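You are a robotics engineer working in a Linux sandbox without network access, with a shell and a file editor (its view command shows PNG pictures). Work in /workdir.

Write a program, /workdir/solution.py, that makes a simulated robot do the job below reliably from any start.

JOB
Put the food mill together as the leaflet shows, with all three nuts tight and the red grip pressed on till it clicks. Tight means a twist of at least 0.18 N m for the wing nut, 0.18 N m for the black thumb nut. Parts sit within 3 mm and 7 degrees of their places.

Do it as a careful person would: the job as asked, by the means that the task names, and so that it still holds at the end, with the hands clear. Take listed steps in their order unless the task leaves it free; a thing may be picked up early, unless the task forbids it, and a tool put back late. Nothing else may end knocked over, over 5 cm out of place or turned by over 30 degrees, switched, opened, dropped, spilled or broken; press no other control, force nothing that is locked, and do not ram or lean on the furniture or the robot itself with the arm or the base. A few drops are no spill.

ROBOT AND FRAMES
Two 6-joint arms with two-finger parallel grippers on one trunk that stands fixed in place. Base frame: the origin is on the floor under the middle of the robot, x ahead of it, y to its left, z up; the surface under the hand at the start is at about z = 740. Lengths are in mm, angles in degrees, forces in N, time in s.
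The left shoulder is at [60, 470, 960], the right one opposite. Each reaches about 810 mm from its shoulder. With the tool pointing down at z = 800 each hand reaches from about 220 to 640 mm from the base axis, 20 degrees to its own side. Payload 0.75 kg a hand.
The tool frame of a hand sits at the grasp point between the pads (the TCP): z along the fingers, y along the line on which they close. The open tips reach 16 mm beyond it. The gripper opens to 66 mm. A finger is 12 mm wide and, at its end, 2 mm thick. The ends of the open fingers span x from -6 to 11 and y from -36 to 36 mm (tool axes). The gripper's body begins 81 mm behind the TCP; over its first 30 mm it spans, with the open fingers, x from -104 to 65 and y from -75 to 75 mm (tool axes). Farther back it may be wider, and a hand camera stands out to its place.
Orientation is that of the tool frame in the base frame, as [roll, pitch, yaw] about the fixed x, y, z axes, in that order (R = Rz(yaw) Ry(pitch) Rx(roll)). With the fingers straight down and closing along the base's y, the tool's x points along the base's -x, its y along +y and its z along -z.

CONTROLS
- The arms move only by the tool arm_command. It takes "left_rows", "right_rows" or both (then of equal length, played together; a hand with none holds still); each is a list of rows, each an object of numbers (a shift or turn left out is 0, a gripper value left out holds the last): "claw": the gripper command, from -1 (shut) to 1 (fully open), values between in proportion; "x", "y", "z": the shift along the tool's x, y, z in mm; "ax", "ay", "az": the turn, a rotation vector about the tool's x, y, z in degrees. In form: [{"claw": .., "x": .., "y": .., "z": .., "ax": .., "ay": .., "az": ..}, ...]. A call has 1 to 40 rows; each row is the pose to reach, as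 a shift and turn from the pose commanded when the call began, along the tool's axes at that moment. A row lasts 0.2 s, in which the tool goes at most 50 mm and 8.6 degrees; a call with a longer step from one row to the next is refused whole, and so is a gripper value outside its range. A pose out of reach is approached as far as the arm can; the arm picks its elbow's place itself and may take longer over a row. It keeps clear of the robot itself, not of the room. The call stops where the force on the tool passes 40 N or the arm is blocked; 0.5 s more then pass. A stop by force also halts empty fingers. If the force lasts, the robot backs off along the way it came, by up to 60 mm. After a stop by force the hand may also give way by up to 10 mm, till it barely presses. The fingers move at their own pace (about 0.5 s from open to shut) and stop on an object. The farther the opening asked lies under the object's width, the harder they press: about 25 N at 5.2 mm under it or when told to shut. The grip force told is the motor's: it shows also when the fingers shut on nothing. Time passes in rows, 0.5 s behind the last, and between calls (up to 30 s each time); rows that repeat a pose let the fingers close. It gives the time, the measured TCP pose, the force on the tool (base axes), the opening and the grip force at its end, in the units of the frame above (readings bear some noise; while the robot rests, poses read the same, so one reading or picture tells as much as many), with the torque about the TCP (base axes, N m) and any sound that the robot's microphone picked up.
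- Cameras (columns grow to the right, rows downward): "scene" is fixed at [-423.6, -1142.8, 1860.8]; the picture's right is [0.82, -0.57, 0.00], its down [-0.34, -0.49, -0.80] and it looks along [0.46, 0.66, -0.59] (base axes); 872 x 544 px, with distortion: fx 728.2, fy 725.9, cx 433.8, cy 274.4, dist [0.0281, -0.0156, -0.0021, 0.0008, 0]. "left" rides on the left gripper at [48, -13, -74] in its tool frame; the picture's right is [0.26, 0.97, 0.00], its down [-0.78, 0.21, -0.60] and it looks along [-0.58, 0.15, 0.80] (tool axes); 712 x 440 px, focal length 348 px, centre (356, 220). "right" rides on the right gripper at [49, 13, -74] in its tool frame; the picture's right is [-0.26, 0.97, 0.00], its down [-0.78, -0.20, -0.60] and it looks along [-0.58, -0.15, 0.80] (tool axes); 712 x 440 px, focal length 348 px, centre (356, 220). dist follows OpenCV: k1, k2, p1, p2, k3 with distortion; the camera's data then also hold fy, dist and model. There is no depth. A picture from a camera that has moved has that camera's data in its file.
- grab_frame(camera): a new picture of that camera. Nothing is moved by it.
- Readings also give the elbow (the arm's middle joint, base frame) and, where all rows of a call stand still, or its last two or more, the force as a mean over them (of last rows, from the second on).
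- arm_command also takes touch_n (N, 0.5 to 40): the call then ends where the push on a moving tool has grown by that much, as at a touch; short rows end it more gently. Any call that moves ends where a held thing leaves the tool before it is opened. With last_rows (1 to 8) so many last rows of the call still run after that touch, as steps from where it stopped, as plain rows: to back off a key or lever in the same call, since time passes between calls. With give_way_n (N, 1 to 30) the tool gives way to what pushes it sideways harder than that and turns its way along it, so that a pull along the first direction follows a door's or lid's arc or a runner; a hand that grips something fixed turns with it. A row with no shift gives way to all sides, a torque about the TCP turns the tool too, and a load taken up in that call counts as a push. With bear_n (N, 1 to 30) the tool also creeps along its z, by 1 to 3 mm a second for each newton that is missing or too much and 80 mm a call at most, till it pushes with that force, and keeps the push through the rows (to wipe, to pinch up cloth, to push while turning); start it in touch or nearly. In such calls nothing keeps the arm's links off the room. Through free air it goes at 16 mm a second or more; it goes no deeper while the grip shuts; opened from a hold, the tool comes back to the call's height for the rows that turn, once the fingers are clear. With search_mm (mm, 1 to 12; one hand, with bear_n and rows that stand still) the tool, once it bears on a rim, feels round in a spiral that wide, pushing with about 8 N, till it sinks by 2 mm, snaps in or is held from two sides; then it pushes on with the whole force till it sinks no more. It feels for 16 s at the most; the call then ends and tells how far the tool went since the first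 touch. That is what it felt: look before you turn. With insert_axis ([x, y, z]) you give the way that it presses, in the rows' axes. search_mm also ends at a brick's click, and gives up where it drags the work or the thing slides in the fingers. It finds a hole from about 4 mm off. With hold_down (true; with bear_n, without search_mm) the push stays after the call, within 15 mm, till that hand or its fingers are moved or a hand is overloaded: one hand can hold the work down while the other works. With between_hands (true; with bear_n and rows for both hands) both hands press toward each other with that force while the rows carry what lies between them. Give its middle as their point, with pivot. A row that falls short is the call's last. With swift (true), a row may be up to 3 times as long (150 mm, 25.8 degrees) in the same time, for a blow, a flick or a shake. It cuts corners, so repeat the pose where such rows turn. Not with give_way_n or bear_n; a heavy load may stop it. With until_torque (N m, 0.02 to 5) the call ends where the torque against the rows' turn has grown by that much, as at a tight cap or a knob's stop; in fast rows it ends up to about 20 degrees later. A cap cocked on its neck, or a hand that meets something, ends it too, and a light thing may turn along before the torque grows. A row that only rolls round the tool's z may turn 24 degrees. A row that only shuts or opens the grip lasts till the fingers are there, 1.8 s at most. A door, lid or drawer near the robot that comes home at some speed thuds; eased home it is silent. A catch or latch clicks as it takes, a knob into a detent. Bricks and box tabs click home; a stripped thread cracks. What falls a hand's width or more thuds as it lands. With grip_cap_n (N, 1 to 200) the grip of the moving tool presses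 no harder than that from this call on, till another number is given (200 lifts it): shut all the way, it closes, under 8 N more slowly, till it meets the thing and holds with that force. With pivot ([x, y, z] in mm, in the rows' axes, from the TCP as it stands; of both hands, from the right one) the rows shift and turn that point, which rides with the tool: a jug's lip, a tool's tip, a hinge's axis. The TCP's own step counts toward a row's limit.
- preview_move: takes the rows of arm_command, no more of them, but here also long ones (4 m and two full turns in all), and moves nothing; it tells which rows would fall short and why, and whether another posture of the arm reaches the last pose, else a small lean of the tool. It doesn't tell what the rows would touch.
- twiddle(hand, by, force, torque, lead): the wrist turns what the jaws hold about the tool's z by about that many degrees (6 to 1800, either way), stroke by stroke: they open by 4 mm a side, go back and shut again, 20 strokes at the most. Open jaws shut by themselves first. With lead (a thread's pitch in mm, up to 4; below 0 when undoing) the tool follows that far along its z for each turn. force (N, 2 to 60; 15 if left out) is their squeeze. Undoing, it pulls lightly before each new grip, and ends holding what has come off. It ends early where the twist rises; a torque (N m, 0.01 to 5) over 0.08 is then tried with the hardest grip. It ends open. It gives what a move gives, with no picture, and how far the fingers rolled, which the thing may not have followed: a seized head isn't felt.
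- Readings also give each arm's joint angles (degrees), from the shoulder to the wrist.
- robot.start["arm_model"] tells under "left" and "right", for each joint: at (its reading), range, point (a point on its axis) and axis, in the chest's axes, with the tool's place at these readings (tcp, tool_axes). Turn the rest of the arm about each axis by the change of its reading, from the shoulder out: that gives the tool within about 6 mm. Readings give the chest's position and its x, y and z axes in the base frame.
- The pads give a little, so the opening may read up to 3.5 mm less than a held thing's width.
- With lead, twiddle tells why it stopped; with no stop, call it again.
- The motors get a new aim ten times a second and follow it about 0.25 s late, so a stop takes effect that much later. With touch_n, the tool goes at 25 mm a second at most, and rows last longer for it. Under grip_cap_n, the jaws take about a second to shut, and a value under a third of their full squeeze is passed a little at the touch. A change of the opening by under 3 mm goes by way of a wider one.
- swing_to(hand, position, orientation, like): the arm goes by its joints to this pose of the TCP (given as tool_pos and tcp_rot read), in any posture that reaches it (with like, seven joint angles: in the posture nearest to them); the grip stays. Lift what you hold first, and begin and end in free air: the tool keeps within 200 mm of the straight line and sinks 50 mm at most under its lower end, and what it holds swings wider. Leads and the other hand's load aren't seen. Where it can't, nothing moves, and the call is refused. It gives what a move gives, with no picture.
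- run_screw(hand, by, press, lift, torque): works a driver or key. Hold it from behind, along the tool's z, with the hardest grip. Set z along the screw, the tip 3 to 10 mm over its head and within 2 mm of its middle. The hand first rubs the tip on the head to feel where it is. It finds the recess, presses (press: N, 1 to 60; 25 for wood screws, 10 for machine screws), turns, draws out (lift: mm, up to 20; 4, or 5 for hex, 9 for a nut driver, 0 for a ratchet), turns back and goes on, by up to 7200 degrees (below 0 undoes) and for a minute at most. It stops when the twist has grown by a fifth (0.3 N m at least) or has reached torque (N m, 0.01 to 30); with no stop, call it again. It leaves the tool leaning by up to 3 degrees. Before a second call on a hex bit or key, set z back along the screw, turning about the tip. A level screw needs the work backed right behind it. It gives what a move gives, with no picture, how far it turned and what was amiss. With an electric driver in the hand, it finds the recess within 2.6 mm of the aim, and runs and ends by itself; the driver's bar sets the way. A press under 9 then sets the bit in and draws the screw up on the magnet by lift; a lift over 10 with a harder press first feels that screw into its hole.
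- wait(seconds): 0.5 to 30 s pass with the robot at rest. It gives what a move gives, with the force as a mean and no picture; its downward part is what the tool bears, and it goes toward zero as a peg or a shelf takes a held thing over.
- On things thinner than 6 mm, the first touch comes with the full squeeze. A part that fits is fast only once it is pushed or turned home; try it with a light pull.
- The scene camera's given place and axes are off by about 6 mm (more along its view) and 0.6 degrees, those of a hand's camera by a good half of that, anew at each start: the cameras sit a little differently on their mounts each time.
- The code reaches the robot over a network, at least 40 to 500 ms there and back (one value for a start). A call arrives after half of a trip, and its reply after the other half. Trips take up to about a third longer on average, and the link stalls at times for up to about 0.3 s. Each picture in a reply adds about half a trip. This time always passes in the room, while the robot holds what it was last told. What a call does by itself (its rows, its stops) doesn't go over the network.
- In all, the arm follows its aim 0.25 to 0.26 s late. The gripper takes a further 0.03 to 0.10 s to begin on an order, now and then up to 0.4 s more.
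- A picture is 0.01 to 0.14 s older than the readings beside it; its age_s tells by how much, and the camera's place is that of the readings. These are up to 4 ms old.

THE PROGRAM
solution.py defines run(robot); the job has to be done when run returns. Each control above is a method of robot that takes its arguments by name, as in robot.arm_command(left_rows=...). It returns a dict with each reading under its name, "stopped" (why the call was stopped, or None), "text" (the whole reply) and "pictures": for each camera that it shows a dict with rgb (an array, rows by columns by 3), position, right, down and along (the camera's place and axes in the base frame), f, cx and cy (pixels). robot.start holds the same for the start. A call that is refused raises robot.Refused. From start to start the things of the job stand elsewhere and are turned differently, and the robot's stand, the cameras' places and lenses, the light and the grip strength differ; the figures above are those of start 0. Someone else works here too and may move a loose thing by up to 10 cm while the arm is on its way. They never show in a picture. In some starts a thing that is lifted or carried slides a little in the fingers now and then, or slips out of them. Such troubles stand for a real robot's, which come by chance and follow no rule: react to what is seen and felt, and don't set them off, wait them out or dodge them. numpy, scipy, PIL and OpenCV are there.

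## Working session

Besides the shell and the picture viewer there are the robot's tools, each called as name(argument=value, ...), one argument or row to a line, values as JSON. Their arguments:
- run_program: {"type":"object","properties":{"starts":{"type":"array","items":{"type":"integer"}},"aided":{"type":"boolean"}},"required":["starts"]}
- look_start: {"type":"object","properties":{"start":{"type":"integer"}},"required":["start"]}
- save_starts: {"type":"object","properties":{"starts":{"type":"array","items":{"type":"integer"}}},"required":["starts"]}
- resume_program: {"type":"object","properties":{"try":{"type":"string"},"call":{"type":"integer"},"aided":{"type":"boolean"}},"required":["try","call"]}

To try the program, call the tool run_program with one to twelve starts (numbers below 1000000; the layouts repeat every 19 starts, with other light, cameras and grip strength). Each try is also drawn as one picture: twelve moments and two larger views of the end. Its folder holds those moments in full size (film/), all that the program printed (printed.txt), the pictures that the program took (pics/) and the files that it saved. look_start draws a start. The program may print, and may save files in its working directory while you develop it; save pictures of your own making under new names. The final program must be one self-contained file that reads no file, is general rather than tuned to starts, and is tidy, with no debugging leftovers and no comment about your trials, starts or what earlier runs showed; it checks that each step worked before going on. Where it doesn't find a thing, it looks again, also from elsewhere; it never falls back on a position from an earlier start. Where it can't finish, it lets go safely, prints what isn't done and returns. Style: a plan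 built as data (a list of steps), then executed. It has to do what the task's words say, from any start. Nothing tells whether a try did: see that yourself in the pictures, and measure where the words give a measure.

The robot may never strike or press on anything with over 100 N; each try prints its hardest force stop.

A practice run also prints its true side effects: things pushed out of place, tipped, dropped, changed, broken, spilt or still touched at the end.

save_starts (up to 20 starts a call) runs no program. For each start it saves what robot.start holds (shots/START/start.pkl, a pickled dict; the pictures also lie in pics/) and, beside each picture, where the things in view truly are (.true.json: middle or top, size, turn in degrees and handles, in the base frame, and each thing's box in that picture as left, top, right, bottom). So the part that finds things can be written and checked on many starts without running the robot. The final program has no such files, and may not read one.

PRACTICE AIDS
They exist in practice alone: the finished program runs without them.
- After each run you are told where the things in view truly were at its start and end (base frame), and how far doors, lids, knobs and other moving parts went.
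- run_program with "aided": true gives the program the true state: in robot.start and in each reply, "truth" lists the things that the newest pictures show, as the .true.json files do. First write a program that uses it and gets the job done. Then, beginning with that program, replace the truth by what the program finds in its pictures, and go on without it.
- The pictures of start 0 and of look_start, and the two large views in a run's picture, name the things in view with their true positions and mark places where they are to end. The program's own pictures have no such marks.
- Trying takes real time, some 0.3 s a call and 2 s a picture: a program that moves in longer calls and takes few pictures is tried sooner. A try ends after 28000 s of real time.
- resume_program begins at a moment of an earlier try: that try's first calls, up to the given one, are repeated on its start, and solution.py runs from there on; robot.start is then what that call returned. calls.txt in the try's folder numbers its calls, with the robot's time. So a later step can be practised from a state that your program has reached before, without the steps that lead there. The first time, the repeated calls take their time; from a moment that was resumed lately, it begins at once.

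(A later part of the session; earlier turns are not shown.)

```bash
cd /workdir; cat src/g_bench.py; cat src/f_parts.py
```

```text
# ---------------------------------------------------------------- moving about and looking

# x, y, z, yaw and pitch of the left hand; the right one mirrors them.
HIGH_VIEWS = [(290, 380, 1060, -5, -5), (420, 340, 1050, -20, -5), (520, 420, 1020, -5, 5), (440, 440, 1030, -95, 0),
              (430, 230, 1030, -85, 0), (430, 130, 1010, -35, 15), (300, 220, 1010, -105, -5), (520, 250, 1000, -175, -8)]
LOW_VIEWS = [(330, 300, 935, 65, 20), (570, 290, 935, -30, 20), (300, 110, 935, -70, 10), (450, 470, 935, -130, 20)]
PARTS = {"disc": "disc", "paddle": "paddle", "bar": "bar", "crank": "crank", "grip": "grip", "sleeve": "sleeve",
         "thumb nut": "thumb nut", "first wing nut": "wing nut", "second wing nut": "wing nut"}
CLEAR = 15.0


def steady(path):
    return allowed(np.array(path[-1])) and abs(np.diff(path, axis=0)).max(initial=0) < 0.4


class Bench:
    """The two arms, and what is known of the things on the table."""

    def __init__(self, robot):
        self.link = Link(robot)
        self.arms = [Arm(self.link, name) for name in SIDES]
        kinds = {"left board": "board", "right board": "board", "peg": "peg", "leaflet": "leaflet", "hopper": "hopper", **PARTS}
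        self.things = {name: Thing(name, kind) for name, kind in kinds.items()}
        self.hopper, self.top = self.things["hopper"], None
        self.random, self.failures, self.shunned = np.random.default_rng(0), 0, []

    def other(self, arm):
        return self.arms[arm is self.arms[0]]

    def nearest(self, point):
        return min(self.arms, key=lambda arm: np.linalg.norm(point - shoulder(arm.side)))

    def scenery(self, *but):
        return scenery(self.things.values(), but)

    def boards(self):
        return scenery(thing for thing in self.things.values() if thing.kind == "board")

    def uprights(self, *but):
        return scenery((thing for thing in self.things.values() if thing.kind != "board"), but)

    def mill(self):
        return [self.hopper] + [thing for thing in self.things.values() if thing.fitted]

    def loose(self):
        return [self.things[name] for name in PARTS if not self.things[name].fitted]

    def obstacles(self, *but):
        return [TABLE, ROOM] + self.scenery(*but)

    def whim(self, count):
        """Small random costs, so that after a failure things are tried another way."""
        return self.random.uniform(0, min(self.failures, 3), count)

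    def dislike(self, tools):
        """A cost for those of the tool poses that lie near one at which something went wrong."""
        return sum(2.0 * (np.linalg.norm(tools[:, :3, 3] - pose[:3, 3], axis=1) < 45)
                   * (np.linalg.norm(tools[:, :3, :3] - pose[:3, :3], axis=(1, 2)) < 0.45) for pose in self.shunned)

    def route(self, arm, goal, opening):
        """Joint paths that lead up, across and down to the goal, no higher than is needed."""
        start, other = arm.tool(), self.other(arm)
        fixed, levels = self.obstacles() + other.bulk(other.tool()), (start[2, 3], goal[2, 3])

        def free(path, width, margin):
            return steady(path) and all(clearance(arm.bulk(arm.tool_at(joints), width), fixed, margin) >= margin
                                        for joints in path[::-1])

        def way_up(pose, width, level, margin):
            if level <= pose[2, 3]:
                return [arm.joints_for(pose)]
            margin = clearance(arm.bulk(pose, width), fixed, margin + 2) - 2
            ways = [Z] + [-pose[:3, 2]] * int(10 < tilt(pose @ DOWN) < 65) + [Z + 0.3 * spin[:3, 0] for spin in spins(60)]
            paths = (arm.line(pose, arm.drawn_in(frame(way * (level - pose[2, 3]) / way[2]) @ pose)) for way in ways)
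            return next(([arm.joints_for(pose)] + path for path in paths if free(path, width, margin)), None)

        for margin, level in product((CLEAR, 5), sorted([max(levels), *min(levels) + np.arange(0, 300, 20)])):
            up = way_up(start, arm.opening, level, margin)
            down = up and way_up(goal, opening, level, margin)
            if down:
                count = int(abs(down[-1] - up[-1]) @ (550, 550, 450, 200, 200, 100) / 20) + 2
                across = list(np.linspace(up[-1], down[-1], count))
                if free(across, opening, margin):
                    return up[1:], across, down[::-1][1:]
        raise Trouble(f"the {arm.name} hand has no free way")

    def travel(self, arm, goal, opening=None):
        if arm.adrift:
            arm.anchor()
        up, across, down = self.route(arm, goal, arm.opening if opening is None else opening)
        if up:
            arm.follow(up, 22)
        arm.follow(across, 25 if arm.load else 36, opening)
        if down:
            arm.follow(down, 18)

    def park(self, arm):
        place = frame((270, 480 * arm.side, 1080)) @ DOWN
        if np.linalg.norm(difference(arm.tool(), place) / spread(40, 15)) > 1:
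            self.travel(arm, place)
            arm.anchor()

    def go(self, arm, goal, opening=None):
        """Takes a hand to the goal, once the other one is out of the way."""
        self.park(self.other(arm))
        self.travel(arm, goal, opening)

    def survey(self, arm, stations):
        views = []
        for x, y, z, yaw, pitch in stations:
            tool = frame(np.r_[x, y * arm.side, z] + 8 * self.whim(3)) @ pointing(yaw * arm.side, pitch)
            if allowed(arm.joints_for(tool)) and clearance(hand(tool, FULL_OPENING), self.obstacles(), 20) >= 20:
                self.go(arm, tool, FULL_OPENING)
                views.append(arm.look())
        return views

    def views_of(self, point, radius, *but):
        """Close views from two sides of what lies within radius of the point."""
        arm = self.nearest(point)
        arm = self.other(arm) if arm.load else arm
        azimuth, fixed, views = heading(point - shoulder(arm.side)), self.obstacles(), []
        cover = self.uprights(*but)
        for side in (-1, 1) if arm.side * arm.joints()[5] > 0 else (1, -1):
            choices = np.array(list(product(range(20, 160, 20), range(0, 60, 12), 55 + 0.7 * radius + np.array([0, 30, 70, 130]))))
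            tools = np.array([frame(point) @ pointing(azimuth, pitch) @ turn(Z, side * roll) @ shift(x=0.4 * back - 18, z=-back)
                              for roll, pitch, back in choices])
            costs = arm.strain(tools) + abs(choices - (60, 0, 0)) @ (1 / 40, 1 / 30, 1 / 30) + self.whim(len(tools))
            around, eyes = point + grid(0.3 * radius, 0.3 * radius), (tools @ arm.mount())[:, :3, 3]
            costs += sum((40 - angle_between(eyes - point, view.eye - point)).clip(0) / 6 for view in views)
            for tool in tools[cheapest(costs, len(costs))]:
                if (clearance(hand(tool, FULL_OPENING), fixed, CLEAR + 3) >= CLEAR + 3
                        and hidden(around, (tool @ arm.mount())[:3, 3], cover).mean() < 0.3):
                    self.go(arm, tool, FULL_OPENING)
                    views.append(arm.look())
                    break
        return views

    def find_loose(self, views):
        """Checks the loose parts that these views show, and finds those that are missing."""
        boards, standing = self.boards(), self.uprights(*self.loose())
        odds, seen = clutter(views, boards, standing)
        if self.top is None:
            self.top = table_top(seen & (odds < 0.3), self.things["leaflet"].pose)
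        marked = cv2.morphologyEx(np.uint8((odds > 0.5) & self.top), cv2.MORPH_OPEN, np.ones((2, 2))) > 0
        for part in self.loose():
            near = showing(views, part.middle, 4, standing) if part.pose is not None else []
            if len(near) > 2:
                fit = align(near, part.shape, part.pose, LYING, 2, self.scenery(part))
                part.pose, part.last_seen = fit.pose if fit.share > 0.3 else None, part.middle
        for part in self.loose():
            if part.pose is None and all(arm.load is not part for arm in self.arms):
                fit = find_part(views, part.kind, marked & ~grown(footprint(scenery(self.loose())), 1), boards, self.uprights())
                part.pose = fit and fit.pose

    def search(self, part):
        """Looks for a part that is not where it was: round its last place first, then all over the table."""
        first, views = self.arms[0], []
        if part.last_seen is not None:
            first = self.nearest(part.last_seen)
            self.find_loose(self.views_of(np.r_[part.last_seen[:2], TABLE_Z], 170, *self.things.values()))
        for arm in (first, self.other(first)):
            if part.pose is None and not arm.load:
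                views += self.survey(arm, HIGH_VIEWS + LOW_VIEWS)
                self.refit_mill(showing(views, self.hopper.pose[:3, 3] + RIM_Z * Z, 4))
                self.find_loose(views)
        if part.pose is None:
            raise Trouble(f"the {part.name} is not to be seen")

    def locate(self, part):
        """Measures from close by how a loose part lies, after searching for it if need be."""
        for _ in range(3):
            if part.pose is None:
                self.search(part)
            views, others = self.views_of(part.middle, part.shape.radius, part), self.scenery(part)
            anew = fit_part(views, part.kind, (part.middle + grid(8, CELL))[:, :2], self.boards(), others)
            fit = likeliest([align(views, part.shape, part.pose, LYING, 2.5, others)] + [anew] * (anew is not None))
            if fit.share > FOUND and has_colour(views, part.kind, fit.pose):
                part.pose = rested(views, part.shape, fit, self.boards(), others)
                return
            part.pose, part.last_seen = None, part.middle
        raise Trouble(f"the {part.name} is not where it seemed to be")

    def move_mill(self, pose):
        change = pose @ inverse(self.hopper.pose)
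        for thing in self.mill():
            thing.pose = change @ thing.pose

    def fit_mill(self, views, start):
        """Fits the hopper, together with the bar once that lies on it, from this pose."""
        change, bar = start @ inverse(self.hopper.pose), self.things["bar"]
        riders = [(bar.shape, change @ bar.pose)] if bar.fitted else []
        others = [(thing.shape, change @ thing.pose) for thing in self.mill()[1:] if thing is not bar] + self.scenery(*self.mill())
        return align(views, self.hopper.shape, start, spread((3, 3, 1.2), (0.2, 0.2, 0.8)), 2, others, riders=riders)

    def track_mill(self, views):
        """Follows the mill by the few millimetres that one posture of an arm errs from the next; whether that worked."""
        pose, others = stood(self.hopper.pose), self.scenery(self.hopper)
        starts = scan(views, self.hopper.shape, [pose], grid(6, 1.5), 1.5, 1, others)
        if self.things["bar"].fitted:
            starts += [pose @ spin @ shift(x=2.7) @ inverse(spin) for spin in spins(60)]
        fit = best_fit([self.fit_mill(views, start) for start in starts + [pose]])
        if fit.share > FOUND and fit.length > 200:
            self.move_mill(fit.pose)
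        return fit.share > FOUND or fit.length < 400

    def follow_mill(self, view):
        """Makes sure that the mill is where it should be before a hand comes close."""
        if not self.track_mill([view]):
            self.seek_mill()
            raise Trouble("the mill was not where it had been")

    def track_swing(self, view, pinch):
        """Follows the hopper as it swings about the place where the fingers pinch its rim."""
        poses = [frame(pinch) @ turn(Z, yaw) @ frame(-pinch) @ self.hopper.pose for yaw in np.arange(-12, 12.1, 0.75)]
        starts = scan([view], self.hopper.shape, poses, grid(4.5, 1.5), 1.5, 3, self.scenery(self.hopper))
        fit = best_fit([self.fit_mill([view], start) for start in starts])
        if fit.share > FOUND:
            self.move_mill(fit.pose)

    def refit_mill(self, views):
        """Finds the mill again, which may have been pushed or turned, in views that show much of it."""
        pose, others = stood(self.hopper.pose), self.scenery(self.hopper)
        near, = scan(views, RIM, [pose], grid(24, 3), 3, 1)
        near = stood(align(views, RIM, near, ON_TABLE, 3).pose)
        starts = scan(views, FITTINGS, [near @ turn(Z, yaw) for yaw in np.arange(-20, 20, 0.8)], np.zeros((1, 3)), 1.5, 2, others)
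        fits = [self.fit_mill(views, start) for start in [pose, near] + starts]
        fit = max(fits, key=lambda fit: fit.share - abs(difference(fit.pose, pose)[5]) / 20)
        if fit.share > FOUND:
            self.move_mill(fit.pose)
        return fit.share > FOUND

    def seek_mill(self):
        """Looks from high up for the mill, which is not where it was."""
        centre = self.hopper.pose[:3, 3] + RIM_Z * Z
        views = self.views_of(centre, 260, *self.things.values())
        if views and not self.refit_mill(views):
            fit = find_hopper(views, centre[:2], 130)
            if fit.share < 0.3:
                raise Trouble("the hopper is not to be seen")
            self.move_mill(fit.pose)
            self.refit_mill(views)

    def look_at_mill(self, point, radius):
        """Views of what lies round this point of the mill, which is found anew in them."""
        local = apply(inverse(self.hopper.pose), point)
        views = self.views_of(point, radius, *self.mill()[1:], *self.loose())
        if not self.refit_mill(views):
            self.seek_mill()
            views = self.views_of(apply(self.hopper.pose, local), radius, *self.mill()[1:], *self.loose())
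            self.track_mill(views)
        for view in views:
            fit = align([view], self.hopper.shape, self.hopper.pose, spread(0.7, 0.2), 1, self.scenery(self.hopper))
            if fit.share > FOUND:
                view.move(self.hopper.pose @ inverse(fit.pose))
        return views

    def refit_on_mill(self, views, part, turns=0):
        """Follows a fitted part that has a little play, or may have turned by up to `turns` degrees."""
        others, pose = self.scenery(part), part.pose
        doubt = spread((0.8, 0.8, 0.3), (0.2, 0.2, 3))
        fits = [align(views, part.shape, pose, doubt, 1.2, others)]
        if turns and KINDS[part.kind].period:
            found = scan(views, part.shape, [pose @ turn(Z, yaw) for yaw in range(-turns, turns, 2)], grid(1, 1), 1.5, 3, others)
            fits += [align(views, part.shape, start, doubt, 1.2, others) for start in found]
        fit = best_fit(fits, lead=0.04)
        if fit.share > 0.25:
            part.pose = flush(fit.pose, pose)

    def check_grip(self, arm):
        """Measures how the load sits in the fingers, in which it may have slid. Gives the view past the load."""
        view, part = arm.look(), arm.load
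        if arm.opening < arm.hold.width - 5:
            raise Slipped(f"the {part.name} is gone from the fingers")
        tool, axes, others = view.tool, view.tool[:3, :3], self.scenery()
        fit = align([view], part.shape, tool @ arm.taken, spread((0.7, 0.3, 0.7), (0.7, 1.5, 0.7)), 1.2, others, axes)
        for spun in ([0], range(-45, 46, 5))[:2 if KINDS[part.kind].period else 1]:
            poses = [tool @ turn(Y, pitch) @ arm.taken @ turn(Z, spin) for pitch in range(-24, 25, 3) for spin in spun]
            found = scan([view], part.shape, poses, grid(9, 1.5)[:, [0, 2, 1]] @ axes.T, 1.5, 3, others)
            slid = best_fit([align([view], part.shape, pose, spread((2, 0.3, 2), (1.5, 4, 1.5)), 1.5, others, axes) for pose in found])
            if slid.share > max(fit.share + 0.08, 0.3):
                fit, arm.taken = slid, inverse(tool) @ slid.pose
            if fit.share > 0.5:
                break
        if fit.share > 0.25:
            arm.grip = inverse(tool) @ fit.pose
        view.cover([(part.shape, tool @ arm.grip)])
        return view


def flush(pose, seat):
    """The pose, set square on the plane of the seat."""
    local = inverse(seat) @ pose
    return seat @ shift(*local[:2, 3]) @ turn(Z, heading(local[:3, 0]))


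def cheapest(costs, count):
    order = np.argsort(costs)[:count]
    return order[np.isfinite(costs[order])]


# ---------------------------------------------------------------- the parts

Hold = namedtuple("Hold", "height width yaw step")
Kind = namedtuple("Kind", "period colour footprint tips_up rests holds")

# period: the turn about its axis after which a part looks the same (0: any).  footprint: in mm2.
# tips_up: from how far over it falls back upright.  rests: the ways it can lie, as (tilt, spin about its axis).
# holds: where on its axis the fingers take it, how wide it is there, and from which sides (yaw, then every step).
KINDS = {
    "disc": Kind(0, "steel", 7800, 12, [(0, 0)], [Hold(11, 13.8, 0, 15)]),
    "paddle": Kind(360, "steel", 6000, 24, [(0, 0)] + [(115, spin) for spin in range(0, 360, 60)],
                   [Hold(62, 11.6, 0, 15), Hold(73, 11.6, 0, 15)]),
    "bar": Kind(180, "steel", 5400, 24, [(0, 0)], [Hold(3.9, 22.2, 0, 180)]),
    "crank": Kind(360, "steel", 1600, 24, [(0, 0), (90, 0), (90, 180), (172, 90)],
                  [Hold(7, 19.8, 0, 180), Hold(12.5, 19.8, 90, 180)]),
    "grip": Kind(0, "red", 550, 12, [(0, 0), (80, 0), (180, 0)], [Hold(27, 27, 0, 15)]),
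    "sleeve": Kind(0, "black", 480, 12, [(0, 0), (90, 0)], [Hold(31, 21.6, 0, 15), Hold(21, 21.6, 0, 15)]),
    "thumb nut": Kind(0, "black", 600, 36, [(0, 0), (92, 0), (180, 0)], [Hold(7.5, 25.5, 0, 15)]),
    "wing nut": Kind(180, "steel", 220, 36, [(0, 0), (121, 0), (90, 25), (90, -25), (45, 90), (180, 0)],
                     [Hold(4.5, 13.8, 0, 180), Hold(10, 31.4, 90, 180), Hold(7, 13.8, 0, 180), Hold(13, 31.4, 90, 180)]),
}
LYING = spread((20, 20, 2), (6, 6, 20))
FOUND = 0.42


def laid(shape, pose, place, boards):
    """The pose with the shape's middle over that place, let down on what lies under it."""
    pose = frame(np.r_[place[:2] - apply(pose, shape.middle)[:2], 0]) @ pose
    points = apply(pose, shape.cloud)
    return shift(z=(ground(points, boards) - points[:, 2]).max()) @ pose


def rested(views, shape, fit, boards, others):
    """The pose of a fit, put right by the way in which the shape comes to rest, as far as the views agree."""
    middle = apply(fit.pose, shape.middle)
    arms = apply(fit.pose, shape.cloud) - middle
    axes = np.c_[np.linalg.svd(arms[:, :2], full_matrices=False)[2], [0, 0]]
    axes /= [[np.sqrt((np.cross(axis, arms) ** 2).sum(1).mean())] for axis in axes]
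    steps = grid(3.61, 0.2)[:, :2]
    poses = np.array([laid(shape, frame(axes=rotation(step @ axes)) @ fit.pose, middle, boards) for step in steps])
    rises = carried(poses, shape.middle[None])[:, 0, 2] - middle[2]
    best = (rises + 0.05 * (steps ** 2).sum(1)).argmin()
    calm = align(views, shape, shift(z=-rises[best]) @ poses[best], spread(3, (0.003, 0.003, 3)), 1.5, others)
    drop = (laid(shape, calm.pose, apply(calm.pose, shape.middle), boards) - calm.pose)[2, 3]
    return shift(z=drop / 2) @ calm.pose if calm.share > 0.8 * fit.share and abs(drop) < 6 else fit.pose


def lies(kind, place, boards):
    """The poses in which a part may lie at that place: at rest, or leaning off the edge of a board."""
    shape, period, rests = SHAPES[kind], KINDS[kind].period, KINDS[kind].rests
    step = int(np.clip(250 / shape.radius, 3, 15))
    poses = [turn(Z, yaw) @ turn(X, slant) @ turn(Z, spin) for slant, spin in rests
             for yaw in range(0, 360 if slant % 180 else max(period, 1), max(step, 10) if slant else step)]
    for _, board in boards:
        local = apply(inverse(board), [*place[:2], TABLE_Z])[:2]
        beyond = abs(local) - (105, 155)
        for way in np.flatnonzero((abs(beyond) < 0.7 * shape.radius + 5) & (beyond.max() < shape.radius)):
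            edge = np.cross(Z, board[:3, way] * np.sign(local[way]))
            poses += [turn(edge, lean) @ turn(Z, yaw) for lean in (11, 22, 34, 46) if lean * shape.radius < 1700
                      for yaw in range(0, max(period, 1), max(step, 10))]
    return [laid(shape, pose, place, boards) for pose in poses]


def has_colour(views, kind, pose):
    red, light = [], []
    for view in views:
        inside = view.silhouette([(SHAPES[kind], pose)]) & ~view.masked
        red.append(view.red[inside])
        light.append(view.rgb[inside].max(1) / np.percentile(view.rgb[::8, ::8].max(2), 75))
    red, light = np.concatenate([[0], *red]).mean(), np.median(np.concatenate([[0.4], *light]))
    return {"red": red > 0.5, "black": light < 0.47, "steel": red < 0.3 and light > 0.32}[KINDS[kind].colour]


def likeliest(fits):
    """The best fit; where there is little between them, one that stands upright."""
    return max(fits, key=lambda fit: fit.share + 0.05 * (tilt(fit.pose) < 6))


def fit_part(views, kind, cells, boards, others):
    """The best fit of a part whose middle lies over one of these cells; None if it has the wrong colour."""
    shape, place = SHAPES[kind], np.r_[cells.mean(0), TABLE_Z + 10]
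    views = showing(views, place, 4, others)
    if len(views) < 2:
        return None
    step = CELL if shape.radius > 30 else CELL / 2
    places = np.unique(np.round((cells[:, None] + grid(CELL, step)[:, :2]).reshape(-1, 2) / step), axis=0) * step
    places = places[np.linalg.norm(places - place[:2], axis=1) < max(30, np.ptp(cells, axis=0).max() / 2 - 0.3 * shape.radius)]
    found = scan(views[:3], shape, lies(kind, place, boards), np.c_[places - place[:2], 0 * places[:, 0]], step, None, others)
    by_tilt = {round(tilt(pose)): pose for pose in found[::-1]}
    found = [pose for pose in found if by_tilt[round(tilt(pose))] is pose]
    found = found[:1] + [laid(shape, pose, apply(pose, shape.middle), boards) for pose in found[:3] + [by_tilt[0]]]
    fit = likeliest([align(views, shape, pose, LYING, step, others) for pose in found])
    return fit if has_colour(views, kind, fit.pose) else None


def patches(marked, smallest):
    count, labels = cv2.connectedComponents(np.uint8(marked))
    return [CELLS[labels == label] for label in range(1, count) if (labels == label).sum() * CELL ** 2 >= smallest]


def find_part(views, kind, marked, boards, others):
    """The best fit of a part among the marked CELLS, or None."""
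    area, best = KINDS[kind].footprint, None
    for cells in sorted(patches(marked, 0.3 * area), key=lambda cells: abs(np.log(len(cells) * CELL ** 2 / area))):
        fit = fit_part(views, kind, cells, boards, others)
        if fit and fit.share > (best.share if best else FOUND):
            best = fit
        if best and best.share > 0.6:
            break
    return best
```

```bash
cd /workdir; cat src/b_shapes.py src/c_vision.py
```

```text
# ---------------------------------------------------------------- shapes

def ring(radius, z, count=32, at=(0, 0)):
    angles = (np.arange(count) + 0.5) * 2 * np.pi / count
    radius *= 1 + np.pi ** 2 / (3 * count ** 2)
    return np.c_[at[0] + radius * np.cos(angles), at[1] + radius * np.sin(angles), np.full(count, float(z))]


def lathe(*profile, count=24, at=(0, 0)):
    return np.vstack([ring(radius, z, count, at) for radius, z in profile])


def prism(corners, low, high):
    return np.array([(x, y, z) for z in (low, high) for x, y in corners], float)


def block(x0, x1, y0, y1, z0, z1):
    return prism([(x0, y0), (x1, y0), (x1, y1), (x0, y1)], z0, z1)


def arc(x, y, radius, start, end, count):
    return [(x + radius * np.cos(a), y + radius * np.sin(a)) for a in np.radians(np.linspace(start, end, count))]


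def rod(start, end, radius):
    start, end = np.array(start, float), np.array(end, float)
    across = np.linalg.svd([end - start])[2][1:]
    rim = ring(radius, 0, 8)[:, :2] @ across
    return np.vstack([start + rim, end + rim])


def closed(points):
    return np.vstack([points, points[:1]])


Solid = namedtuple("Solid", "corners planes")


class Shape:
    """Convex solids, with points along their edges and along lines on their upper faces.

    `holes` are lines on the underside. `masses` hide and collide like the solids but have no edges
    worth fitting. Without `creases` only the contour of the solids counts.
    """

    def __init__(self, solids=(), lines=(), masses=(), holes=(), spacing=1.5, creases=True):
        self.solids, edges = [], []
        for number, corners in enumerate([*solids, *masses]):
            hull = ConvexHull(corners)
            planes = hull.equations
            distinct = np.unique(planes.round(4) + 0.0, axis=0, return_index=True)[1]
            self.solids.append(Solid(corners, planes[distinct]))
            for face, neighbours in enumerate(hull.neighbors):
                for corner, other in enumerate(neighbours):
                    if other > face and planes[face, :3] @ planes[other, :3] < 0.9999:
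                        ends = corners[np.delete(hull.simplices[face], corner)]
                        edges.append([*ends.ravel(), *planes[face, :3], *planes[other, :3], number < len(solids)])
        edges += [[*a, *b, *face, *face, 2] for face, group in ((Z, lines), (-Z, holes))
                  for line in group for a, b in zip(line[:-1], line[1:])]
        edges = np.array(edges, float)
        counts = np.ceil(np.linalg.norm(edges[:, 3:6] - edges[:, :3], axis=1) / spacing).astype(int)
        rows = np.repeat(edges, counts, axis=0)
        steps = (rows[:, 3:6] - rows[:, :3]) / np.repeat(counts, counts)[:, None]
        points = rows[:, :3] + steps * (np.concatenate([np.arange(n) for n in counts]) + 0.5)[:, None]
        self.cloud = points[np.unique(np.round(points / (2 * spacing)), axis=0, return_index=True)[1]]
        self.corners = np.vstack([solid.corners for solid in self.solids])
        self.middles = np.array([solid.corners.mean(0) for solid in self.solids])
        self.radii = np.array([cdist([middle], solid.corners).max() for middle, solid in zip(self.middles, self.solids)])
        self.half = np.ptp(self.corners, axis=0) / 2
        self.middle = self.corners.min(0) + self.half
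        self.radius = cdist([self.middle], self.corners).max()
        drawn = rows[:, 12] > 0
        self.points, self.steps, self.faces = points[drawn], steps[drawn], (rows[drawn, 6:9], rows[drawn, 9:12])
        self.sharp = creases & ((self.faces[0] * self.faces[1]).sum(1) < 0.8) | (rows[drawn, 12] == 2)

    def hides(self, points, eye, margin):
        """Which of the points the shape, grown by margin, hides from the eye."""
        rays, offsets = points - eye, self.middles - eye
        lengths, towards = (rays * rays).sum(1), offsets @ rays.T
        along = np.clip(towards / lengths, 0, 1)
        passing = ((offsets * offsets).sum(1)[:, None] + along * (along * lengths - 2 * towards)
                   < (self.radii[:, None] + max(margin, 0)) ** 2)
        covered = np.zeros(len(points), bool)
        for number in np.flatnonzero(passing.any(1)):
            planes, near = self.solids[number].planes, passing[number]
            slope = planes[:, :3] @ rays[near].T + 1e-9
            cut = (margin - planes[:, :3] @ eye - planes[:, 3])[:, None] / slope
            covered[near] |= np.where(slope < 0, cut, 0).max(0) < np.where(slope > 0, cut, 1).min(0).clip(None, 1)
        return covered

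    def visible(self, eye):
        """The edge points that show from the eye."""
        front, back = (((eye - self.points) * face).sum(1) > 0 for face in self.faces)
        shown = np.flatnonzero((front != back) | (front & self.sharp))
        return shown[~self.hides(self.points[shown], eye, -0.25)]

    def gap(self, points, most):
        """How near the points come to the shape; `most` if they stay farther off."""
        points = points[(abs(points - self.middle) < self.half + max(most, 0)).all(1)]
        if not len(points):
            return most
        passing = cdist(self.middles, points) < self.radii[:, None] + max(most, 0)
        for number in np.flatnonzero(passing.any(1)):
            planes = self.solids[number].planes
            most = min(most, (planes[:, :3] @ points[passing[number]].T + planes[:, 3:]).max(0).min())
        return most


LEDGE_Z, RIM_Z, STUD_Y, STUD_TOP = 44.0, 112.0, 106.0, 132.0
BOARD_TOP, CRANK_ARM = 9.0, 68.0
PEG_PLACE = shift(30.4, 75.4, BOARD_TOP)


def hopper_shape(with_rings=True):
    """Its origin is on the table under its axis; x runs along the handle."""
    solids, masses = [block(117, 173.5, -10.3, 10.3, 99, 110)], [block(95, 117, -7, 7, 102, 107)]
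    for s in (-1, 1):
        solids += [block(-12.6, 12.6, s * 97.5, s * 118, 108.8, RIM_Z),
                   lathe((2.8, RIM_Z), (2.8, STUD_TOP - 0.8), (2.1, STUD_TOP), count=16, at=(0, s * STUD_Y))]
    for way in np.array([(1, 1), (1, -1), (-1, 1), (-1, -1)]):
        solids.append(lathe((6.7, 0), (6.7, 8.7), count=16, at=85 * way))
        masses += [rod((*way * 85, 9), (*way * 80, 58), 3), rod((*way * 80, 58), (*way * 58, 86), 3)]
    wall = ((94, RIM_Z - 0.5), (97.5, RIM_Z - 0.5), (52.3, 48), (55, 42))
    masses += [np.array([(r * np.cos(a), r * np.sin(a), z) for a in np.radians([k, k + 15]) for r, z in wall])
               for k in range(0, 360, 15)]
    lines = [ring(98, RIM_Z, 128), ring(93.3, RIM_Z, 128), ring(51.3, LEDGE_Z, 64), ring(44.8, LEDGE_Z, 64)]
    return Shape(solids, [closed(line) for line in lines if with_rings], masses, spacing=2.5)


def paddle_shape():
    rim = np.c_[arc(0, 0, 46.2, 0, 302, 49), np.linspace(1, 20.5, 49)]
    inner = rim * (0.27, 0.27, 1)
    blade = [np.vstack([np.maximum(piece[k:k + 5] - drop * Z, (-50, -50, 0)) for piece in (rim, inner) for drop in (0.7, 2.2)])
             for k in range(0, 48, 4)]
    return Shape([lathe((12, 0), (12, 22.3)), lathe((5.8, 22.3), (5.8, 77)), block(-3.9, 3.9, -3.9, 3.9, 77, 90),
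                  lathe((2.8, 90), (2.8, 101.2), (2, 102), count=16)], [np.vstack([inner[0], rim, inner[-1]])], blade)


def wing_nut_shape():
    wing = ((7.4, 0.8), (14.9, 7.2), (16, 9.6), (15.2, 16.3), (9.2, 16.8), (5.1, 8.8))
    wings = [np.array([(s * x, y, z) for x, z in wing for y in (-1.85, 1.85)]) for s in (-1, 1)]
    return Shape([lathe((6.8, 0), (7, 8.3))] + wings, [closed(ring(3.3, 8.3, 16))], holes=[closed(ring(3.3, 0, 16))], spacing=1)


def leaflet_shape():
    """Its origin is the middle of its lower edge; it leans back along x."""
    sheet = apply(turn(Y, 26), block(0, 2, -210, 210, 0, 295))
    return Shape([sheet], masses=[np.vstack([sheet * (1, 0.7, 0.95) + (2, 0, 0), block(8, 193, -147, 147, 0, 2)])], spacing=8)


def finger_shape(side):
    """One finger of a shut hand, in the tool frame."""
    def section(z, x0, x1, y0, y1):
        return [(x, side * y, z) for x in (x0, x1) for y in (y0, y1)]

    tip, middle = section(16, -2.5, 7.6, 0.4, 1.4), section(-16, -13.5, 14, 2.2, 14.8)
    knee, root = section(-36, -20.4, 18, 3.2, 23), section(-62, -27, 27, 3, 27)
    return Shape([np.array(tip + middle)], masses=[np.array(middle + knee), np.array(knee + root + section(-48, -27, 27, 3, 27))],
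                 creases=False)


SHAPES = {
    "board": Shape([prism(arc(91.5, 141.5, 13.5, 0, 90, 5) + arc(-91.5, 141.5, 13.5, 90, 180, 5)
                          + arc(-91.5, -141.5, 13.5, 180, 270, 5) + arc(91.5, -141.5, 13.5, 270, 360, 5), 0, BOARD_TOP)],
                   spacing=5),
    "peg": Shape([lathe((6.5, 0), (6.5, 17))]),
    "leaflet": leaflet_shape(),
    "hopper": hopper_shape(),
    "disc": Shape([lathe((50.1, 0), (50.1, 3.2), count=64), lathe((6.9, 3.2), (6.9, 18.2), (5.9, 19.2))]),
    "paddle": paddle_shape(),
    "sleeve": Shape([lathe((10.8, 0), (10.8, 42), count=32)], [closed(ring(6.5, 42))], holes=[closed(ring(6.5, 0))]),
    "bar": Shape([block(-118.2, 118.2, -11.1, 11.1, 0, 7.8)],
                 [closed(ring(6.5, 7.8))] + [closed(ring(3.5, 7.8, 16, (x, 0))) for x in (-STUD_Y, STUD_Y)]),
    "wing nut": wing_nut_shape(),
    "crank": Shape([block(-9.9, 9.9, -9.9, 9.9, 0, 14.2), prism([(9.9, 7.8), (9.9, -7.8)] + arc(69, 0, 7.8, -90, 90, 9), 0, 8.3),
                    lathe((3.85, 8.3), (3.85, 23.4), (2.9, 24.4), count=16, at=(CRANK_ARM, 0))],
                   [closed(block(-4.35, 4.35, -4.35, 4.35, 0, 14.2)[4:])]),
    "thumb nut": Shape([lathe((12.5, 0), (12.4, 14.4), (7, 16.9), count=32)], holes=[closed(ring(3.3, 0, 16))]),
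    "grip": Shape([lathe((9.5, 0), (9.5, 16.8)), lathe((9.5, 16.8), (13.3, 23.6), (13.6, 31), (8.9, 38.2), count=32)]),
}
FITTINGS = hopper_shape(with_rings=False)
WHOLE_MILL = Shape(masses=[lathe((102, 0), (102, RIM_Z + 2)), block(-18, 18, -124, 124, RIM_Z, 139), lathe((13, RIM_Z), (13, 156))],
                   spacing=5)
FINGERS = {side: finger_shape(side) for side in (-1, 1)}
PALM = Shape(masses=[block(-30, 30, -80, 80, -125, -77), block(-32, 32, -44, 44, -230, -125),
                     block(-109, -27, -30, 30, -165, -77), block(27, 70, -30, 30, -114, -58)], spacing=5)
HAND_CORNERS = np.vstack([PALM.corners, FINGERS[1].corners[:8]])
PALM_POINTS = np.array([(x, y, -77) for x, y in [*product((-28, 0, 28), (-78, -52, -26, 0, 26, 52, 78)),
                                                 *product((-107, -80, -54), (-28, 0, 28))]]
                       + [(x, y, -58) for x, y in product((29, 48, 68), (-28, 0, 28))], float)
TURNING_HAND = Shape(masses=[lathe((25, 16), (58, -62)), lathe((76, -58), (76, -77)), lathe((113, -77), (113, -200))], spacing=5)
STAND_X, STAND_Z = 186.0, 846.0
TABLE = Shape(masses=[block(100, 950, -800, 800, TABLE_Z - 50, TABLE_Z)], spacing=500), np.eye(4)
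ROOM = Shape(masses=[block(-300, STAND_X, -800, 800, 600, STAND_Z),
                     block(-40, 165, 370, 570, 800, 1010), block(-40, 165, -570, -370, 800, 1010),
                     block(100, 950, 660, 800, 600, 1500), block(900, 950, -800, 800, 600, 1500)], spacing=500), np.eye(4)


def fingers(tool, opening):
    return [(FINGERS[side], tool @ shift(y=side * opening / 2)) for side in (-1, 1)]


def hand(tool, opening):
    return fingers(tool, opening) + [(PALM, tool)]


def clearance(movers, fixed, most):
    """The least gap between two lists of (shape, pose), if that is under `most`."""
    apart = cdist(*([apply(pose, shape.middle) for shape, pose in group] for group in (movers, fixed)))
    apart -= np.add.outer(*([shape.radius for shape, _ in group] for group in (movers, fixed)))
    for first, second in np.argwhere(apart < most):
        (shape, pose), (other, place) = movers[first], fixed[second]
        between = inverse(place) @ pose
        most = shape.gap(apply(inverse(between), other.cloud), other.gap(apply(between, shape.cloud), most))
    return most


# ---------------------------------------------------------------- pictures

Outline = namedtuple("Outline", "points pixels normals lengths")
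Fit = namedtuple("Fit", "pose share length")
SLOPE_UNIT = 4096


def sampled(image, pixels):
    pixels = pixels.astype(np.float32)
    return cv2.remap(image, pixels[..., 0], pixels[..., 1], cv2.INTER_LINEAR, borderMode=cv2.BORDER_REPLICATE)


def grown(mask, pixels):
    kernel = cv2.getStructuringElement(cv2.MORPH_ELLIPSE, (2 * abs(pixels) + 1,) * 2)
    return (cv2.dilate if pixels > 0 else cv2.erode)(mask.astype(np.uint8), kernel) > 0


class View:
    """A picture of a hand camera, with the arm's readings at that moment."""

    def __init__(self, picture, arm):
        self.rgb, self.arm, self.joints, self.opening = picture["rgb"], arm, arm.joints(), arm.opening
        self.focal, self.centre = picture["f"], np.array([picture["cx"], picture["cy"]]) - 0.5
        if "dist" in picture:
            old, new = (np.array([[self.focal, 0, self.centre[0]], [0, fy, self.centre[1]], Z])
                        for fy in (picture.get("fy", self.focal), self.focal))
            self.rgb = cv2.undistort(self.rgb, old, np.array(picture["dist"], float), None, new)
        colours = self.colours(0.6)
        self.slopes = [np.int16(cv2.Sobel(colours, -1, *order, scale=SLOPE_UNIT / 8)) for order in ((1, 0), (0, 1))]
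        self.slack = np.zeros(6)
        self.edge_maps = {}
        self.place()

    def colours(self, blur=1.0):
        """Brightness, warmth (red over blue) and the lack of green, all as logarithms."""
        light = cv2.log(cv2.GaussianBlur(self.rgb.astype(np.float32), (0, 0), blur) + 25)
        return cv2.transform(light, np.array([[1 / 3, 1 / 3, 1 / 3], [1, 0, -1], [0.5, -1, 0.5]]))

    @cached_property
    def red(self):
        _, warmth, magenta = cv2.split(self.colours())
        return warmth / 2 + magenta > 0.6

    @cached_property
    def grounds(self):
        """Where the picture shows bare wood, and where a blue board (the floor is blue too, but dark)."""
        brightness, warmth, _ = cv2.split(self.colours())
        wood = (warmth > 0.33) & ~self.red
        level = np.median(brightness[wood]) if wood.any() else 5.3
        return grown(wood, -1), grown((warmth < -0.22) & (brightness - warmth / 2 > level - 0.3), -2)

    @cached_property
    def borders(self):
        wood, board = self.grounds
        return cv2.GaussianBlur(np.uint8(255) * (grown(wood, 4) & grown(board, 5)), (0, 0), 2)

    def place(self):
        """Takes over the arm's newest calibration."""
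        self.tool = nudged(self.arm.tool_at(self.joints), self.slack)
        self.camera = self.tool @ self.arm.mount()
        self.eye = self.camera[:3, 3]
        self.masked = grown(self.silhouette(fingers(self.tool, self.opening)), 3)

    def move(self, change):
        self.slack = difference(change @ self.tool, self.arm.tool_at(self.joints))
        self.place()

    def project(self, points):
        local = (points - self.eye) @ self.camera[:3, :3]
        return local[..., :2] / np.maximum(local[..., 2:], 2) * self.focal + self.centre

    def scale(self, point):
        """Pixels to a millimetre at that point."""
        return self.focal / max((point - self.eye) @ self.camera[:3, 2], 50)

    def silhouette(self, things):
        mask = np.zeros(self.rgb.shape[:2], np.uint8)
        for shape, pose in things:
            for solid in shape.solids:
                pixels = self.project(apply(pose, solid.corners)).clip(-8000, 8000)
                cv2.fillConvexPoly(mask, cv2.convexHull(np.rint(pixels * 4).astype(np.int32)), 1, shift=2)
        return mask > 0

    def cover(self, things):
        """Keeps what these things cover out of all further fits."""
        self.masked = self.masked | grown(self.silhouette(things), 2)

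    def shows(self, points, past_fingers=True):
        pixels = np.rint(self.project(points)).astype(int)
        shown = ((pixels > 2) & (pixels < np.array(self.rgb.shape[1::-1]) - 3)).all(-1)
        shown &= (points - self.eye) @ self.camera[:3, 2] > 15
        if past_fingers:
            shown[shown] = ~self.masked[pixels[shown][:, 1], pixels[shown][:, 0]]
        return shown

    def outline(self, shape, pose, others=(), past_fingers=True):
        """The edges of a shape that this picture should show."""
        index = shape.visible(apply(inverse(pose), self.eye))
        index = index[self.shows(apply(pose, shape.points[index]), past_fingers)]
        points = apply(pose, shape.points[index])
        free = ~hidden(points, self.eye, others)
        index, points = index[free], points[free]
        pixels = self.project(points)
        along = self.project(points + shape.steps[index] @ pose[:3, :3].T) - pixels
        return Outline(points, pixels, unit(along)[:, ::-1] * (1, -1), np.linalg.norm(along, axis=1))

    def seek_border(self, outline, reach):
        """For each outline point: how far along its normal a board borders on wood, and how clearly."""
        steps = np.arange(-2.5 * reach, 2.5 * reach, 1.5)
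        clear = sampled(self.borders, outline.pixels[:, None] + steps[:, None] * outline.normals[:, None]) / 255
        best = (clear * np.exp(-steps ** 2 / (2 * reach ** 2))).argmax(1)
        return steps[best], clear[np.arange(len(best)), best]

    def seek_edge(self, outline, reach):
        """For each outline point: how far along its normal the best edge lies, and how clear that is."""
        steps = np.linspace(-1, 1, 2 * int(np.ceil(5 * min(reach, 8) + 2)) + 1) * (2.5 * reach + 1)
        normals = np.float32(outline.normals[:, None] / SLOPE_UNIT)
        pixels = outline.pixels[:, None] + steps[:, None] * outline.normals[:, None]
        dx, dy = (sampled(slope, pixels) for slope in self.slopes)
        across = np.linalg.norm(dx * normals[..., :1] + dy * normals[..., 1:], axis=-1)
        lengthwise = np.linalg.norm(dx * normals[..., 1:] - dy * normals[..., :1], axis=-1)
        strength = np.maximum(across - lengthwise, 0)[:, 1:-1] ** 2
        across = cv2.GaussianBlur(across, (5, 1), 0.9)
        before, here, after = across[:, :-2], across[:, 1:-1], across[:, 2:]
        clear = ((here >= before) & (here > after)) * strength / (strength + (0.025 + 0.004 * reach) ** 2)
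        best = (clear * np.exp(-steps[1:-1] ** 2 / (2 * reach ** 2))).argmax(1)
        at = np.arange(len(best)), best
        fine = (before[at] - after[at]) / np.minimum(before[at] - 2 * here[at] + after[at], -1e-9) / 2
        return steps[best + 1] + fine.clip(-1, 1) * (steps[1] - steps[0]), clear[at]

    def measure(self, outline, origin, reach, by_colour=False):
        """Normal equations for a small move of the outline about origin, with its length and matched length."""
        if len(outline.points) < 3:
            return np.zeros((6, 6)), np.zeros(6), np.zeros(2)
        miss, clear = (self.seek_border if by_colour else self.seek_edge)(outline, reach)
        weight = clear * np.minimum(outline.lengths, 6) / (3 * reach ** 2) / (1 + (miss / (0.6 * reach)) ** 2) ** 2
        local = (outline.points - self.eye) @ self.camera[:3, :3]
        slope = np.c_[outline.normals, -(outline.normals * local[:, :2]).sum(1) / local[:, 2]]
        slope = slope * self.focal / local[:, 2:] @ self.camera[:3, :3].T
        slope = np.hstack([slope, np.cross(outline.points - origin, slope)])
        matched = outline.lengths @ (clear * np.exp(-(miss / np.maximum(1.2, 0.4 * self.focal / local[:, 2])) ** 4))
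        return slope.T @ (slope * weight[:, None]), slope.T @ (weight * miss), np.array([outline.lengths.sum(), matched])

    def edge_map(self, blur):
        """Edge strength by direction, spread by some pixels: for trying many poses quickly."""
        if blur not in self.edge_maps:
            dx, dy = (np.float32(slope) / SLOPE_UNIT for slope in self.slopes)
            xx, xy, yy = (cv2.transform(product, np.ones((1, 3))) for product in (dx * dx, dx * dy, dy * dy))
            maps = []
            for angle in np.arange(8) * np.pi / 4:
                leaning = float(np.cos(angle)) * (xx - yy) + float(2 * np.sin(angle)) * xy
                across, lengthwise = (cv2.sqrt(abs(xx + yy + way * leaning) / 2) for way in (1, -1))
                strength = np.maximum(across - 1.3 * lengthwise, 0) ** 2
                strength = cv2.dilate(np.uint8(255 * strength / (strength + 0.04 ** 2)) * ~self.masked, np.ones((blur, blur)))
                maps.append(cv2.GaussianBlur(strength, (0, 0), blur / 2.5))
            self.edge_maps = {blur: np.array(maps)}
        return self.edge_maps[blur]

    def support(self, outline, shifts, edges):
        """For each shift of the outline: how long it shows, and how much of that lies on the edges of an edge map."""
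        every = slice(None, None, len(outline.points) // 70 + 1)
        bins = np.rint(np.arctan2(outline.normals[every, 1], outline.normals[every, 0]) / (np.pi / 8)).astype(int) % 8
        x, y, depth = (np.float32(self.camera[:3, :3].T @ (outline.points[every] - self.eye).T)[:, None]
                       + np.float32(self.camera[:3, :3].T @ shifts.T)[..., None])
        height, width = self.masked.shape
        scale = np.float32(self.focal) / np.maximum(depth, 2)
        column, row = ((value * scale + np.float32(middle + 0.5)).clip(0, size - 1).astype(np.int32)
                       for value, middle, size in zip((x, y), self.centre, (width, height)))
        found = edges.take(np.int32(bins) * height * width + row * width + column)
        lengths = np.float32(outline.lengths[every] * every.step)
        return np.c_[np.float32(found > 0) @ lengths, np.float32(found) @ lengths / 255]


def hidden(points, eye, others):
    covered = np.zeros(len(points), bool)
    for shape, pose in others:
        back = inverse(pose)
        covered |= shape.hides(apply(back, points), apply(back, eye), 0.5)
    return covered


def in_the_way(view, point, radius, others):
    """Those of the others that may hide a ball of that radius."""
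    ray = view.eye - point

    def distance(middle):
        return np.linalg.norm(point + np.clip((middle - point) @ ray / (ray @ ray), 0, 1) * ray - middle)

    return [(shape, pose) for shape, pose in others if distance(apply(pose, shape.middle)) < radius + shape.radius]


def share(tally):
    """The part of an outline that was found; little is made of a short one."""
    return tally[..., 1] / (tally[..., 0] + 30)


def align(views, shape, pose, doubt, within, others=(), axes=np.eye(3), riders=()):
    """Fits a shape, and the riders that move with it, to the pictures, from a pose that is off by about `within` mm.

    doubt, given along `axes`, tells how freely it may shift and turn about its middle.
    """
    start = centre = pose @ frame(shape.middle)
    members = [(member, inverse(start) @ place) for member, place in [(shape, pose), *riders]]
    covers = [in_the_way(view, start[:3, 3], shape.radius + 3 * within, others) for view in views]
    prior = np.kron(np.eye(2), axes) @ np.diag(doubt ** -2.0) @ np.kron(np.eye(2), axes.T)
    for mm in [*np.geomspace(within, 0.35, 3 + int(2 * np.log(within / 0.35))), 0.35]:
        normal, pull, tally = prior, -prior @ difference(centre, start), np.zeros(2)
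        placed = [(member, centre @ local) for member, local in members]
        for (view, cover), k in product(zip(views, covers), range(len(placed))):
            outline = view.outline(*placed[k], cover + placed[:k] + placed[k + 1:])
            scale = view.scale(outline.points.mean(0)) if len(outline.points) else 1
            matrix, vector, counts = view.measure(outline, centre[:3, 3], max(1.2, mm * scale))
            normal, pull, tally = normal + matrix, pull + vector, tally + counts
        centre = nudged(centre, np.linalg.solve(normal, pull))
    return Fit(centre @ members[0][1], share(tally), tally[0])


def grid(half, step, heights=(0,)):
    line = np.arange(-(half // step), half // step + 1) * step
    return np.array([(x, y, z) for x in line for y in line for z in heights], float)


def scan(views, shape, poses, shifts, step, keep, others=()):
    """The most promising of these poses, each at its best shift. The shifts lie `step` mm apart."""
    scores = np.zeros((len(poses), len(shifts), 2))
    middle = apply(poses[0], shape.middle) + shifts.mean(0)
    for view in views:
        blur = int(np.clip(step * view.scale(middle), 3, 13)) | 1
        cover = [(other, pose) for other, pose in others if hidden(middle + grid(30, 10), view.eye, [(other, pose)]).any()]
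        shown = np.pad(~(view.masked | view.silhouette(cover))[1:-1, 1:-1], 1)
        edges = np.maximum(view.edge_map(blur), 1) * shown
        for score, pose in zip(scores, poses):
            score += view.support(view.outline(shape, pose, past_fingers=False), shifts, edges)
    scores = scores[..., 1] / (scores[..., 0] + 30 + 0.2 * scores[..., 0].max())
    return [frame(shifts[scores[k].argmax()]) @ poses[k] for k in np.argsort(-scores.max(1))[:keep]]


def best_fit(fits, lead=0.0):
    """The best of the fits; the first has a lead over the others."""
    return max(fits, key=lambda fit: fit.share + lead * (fit is fits[0]))
```

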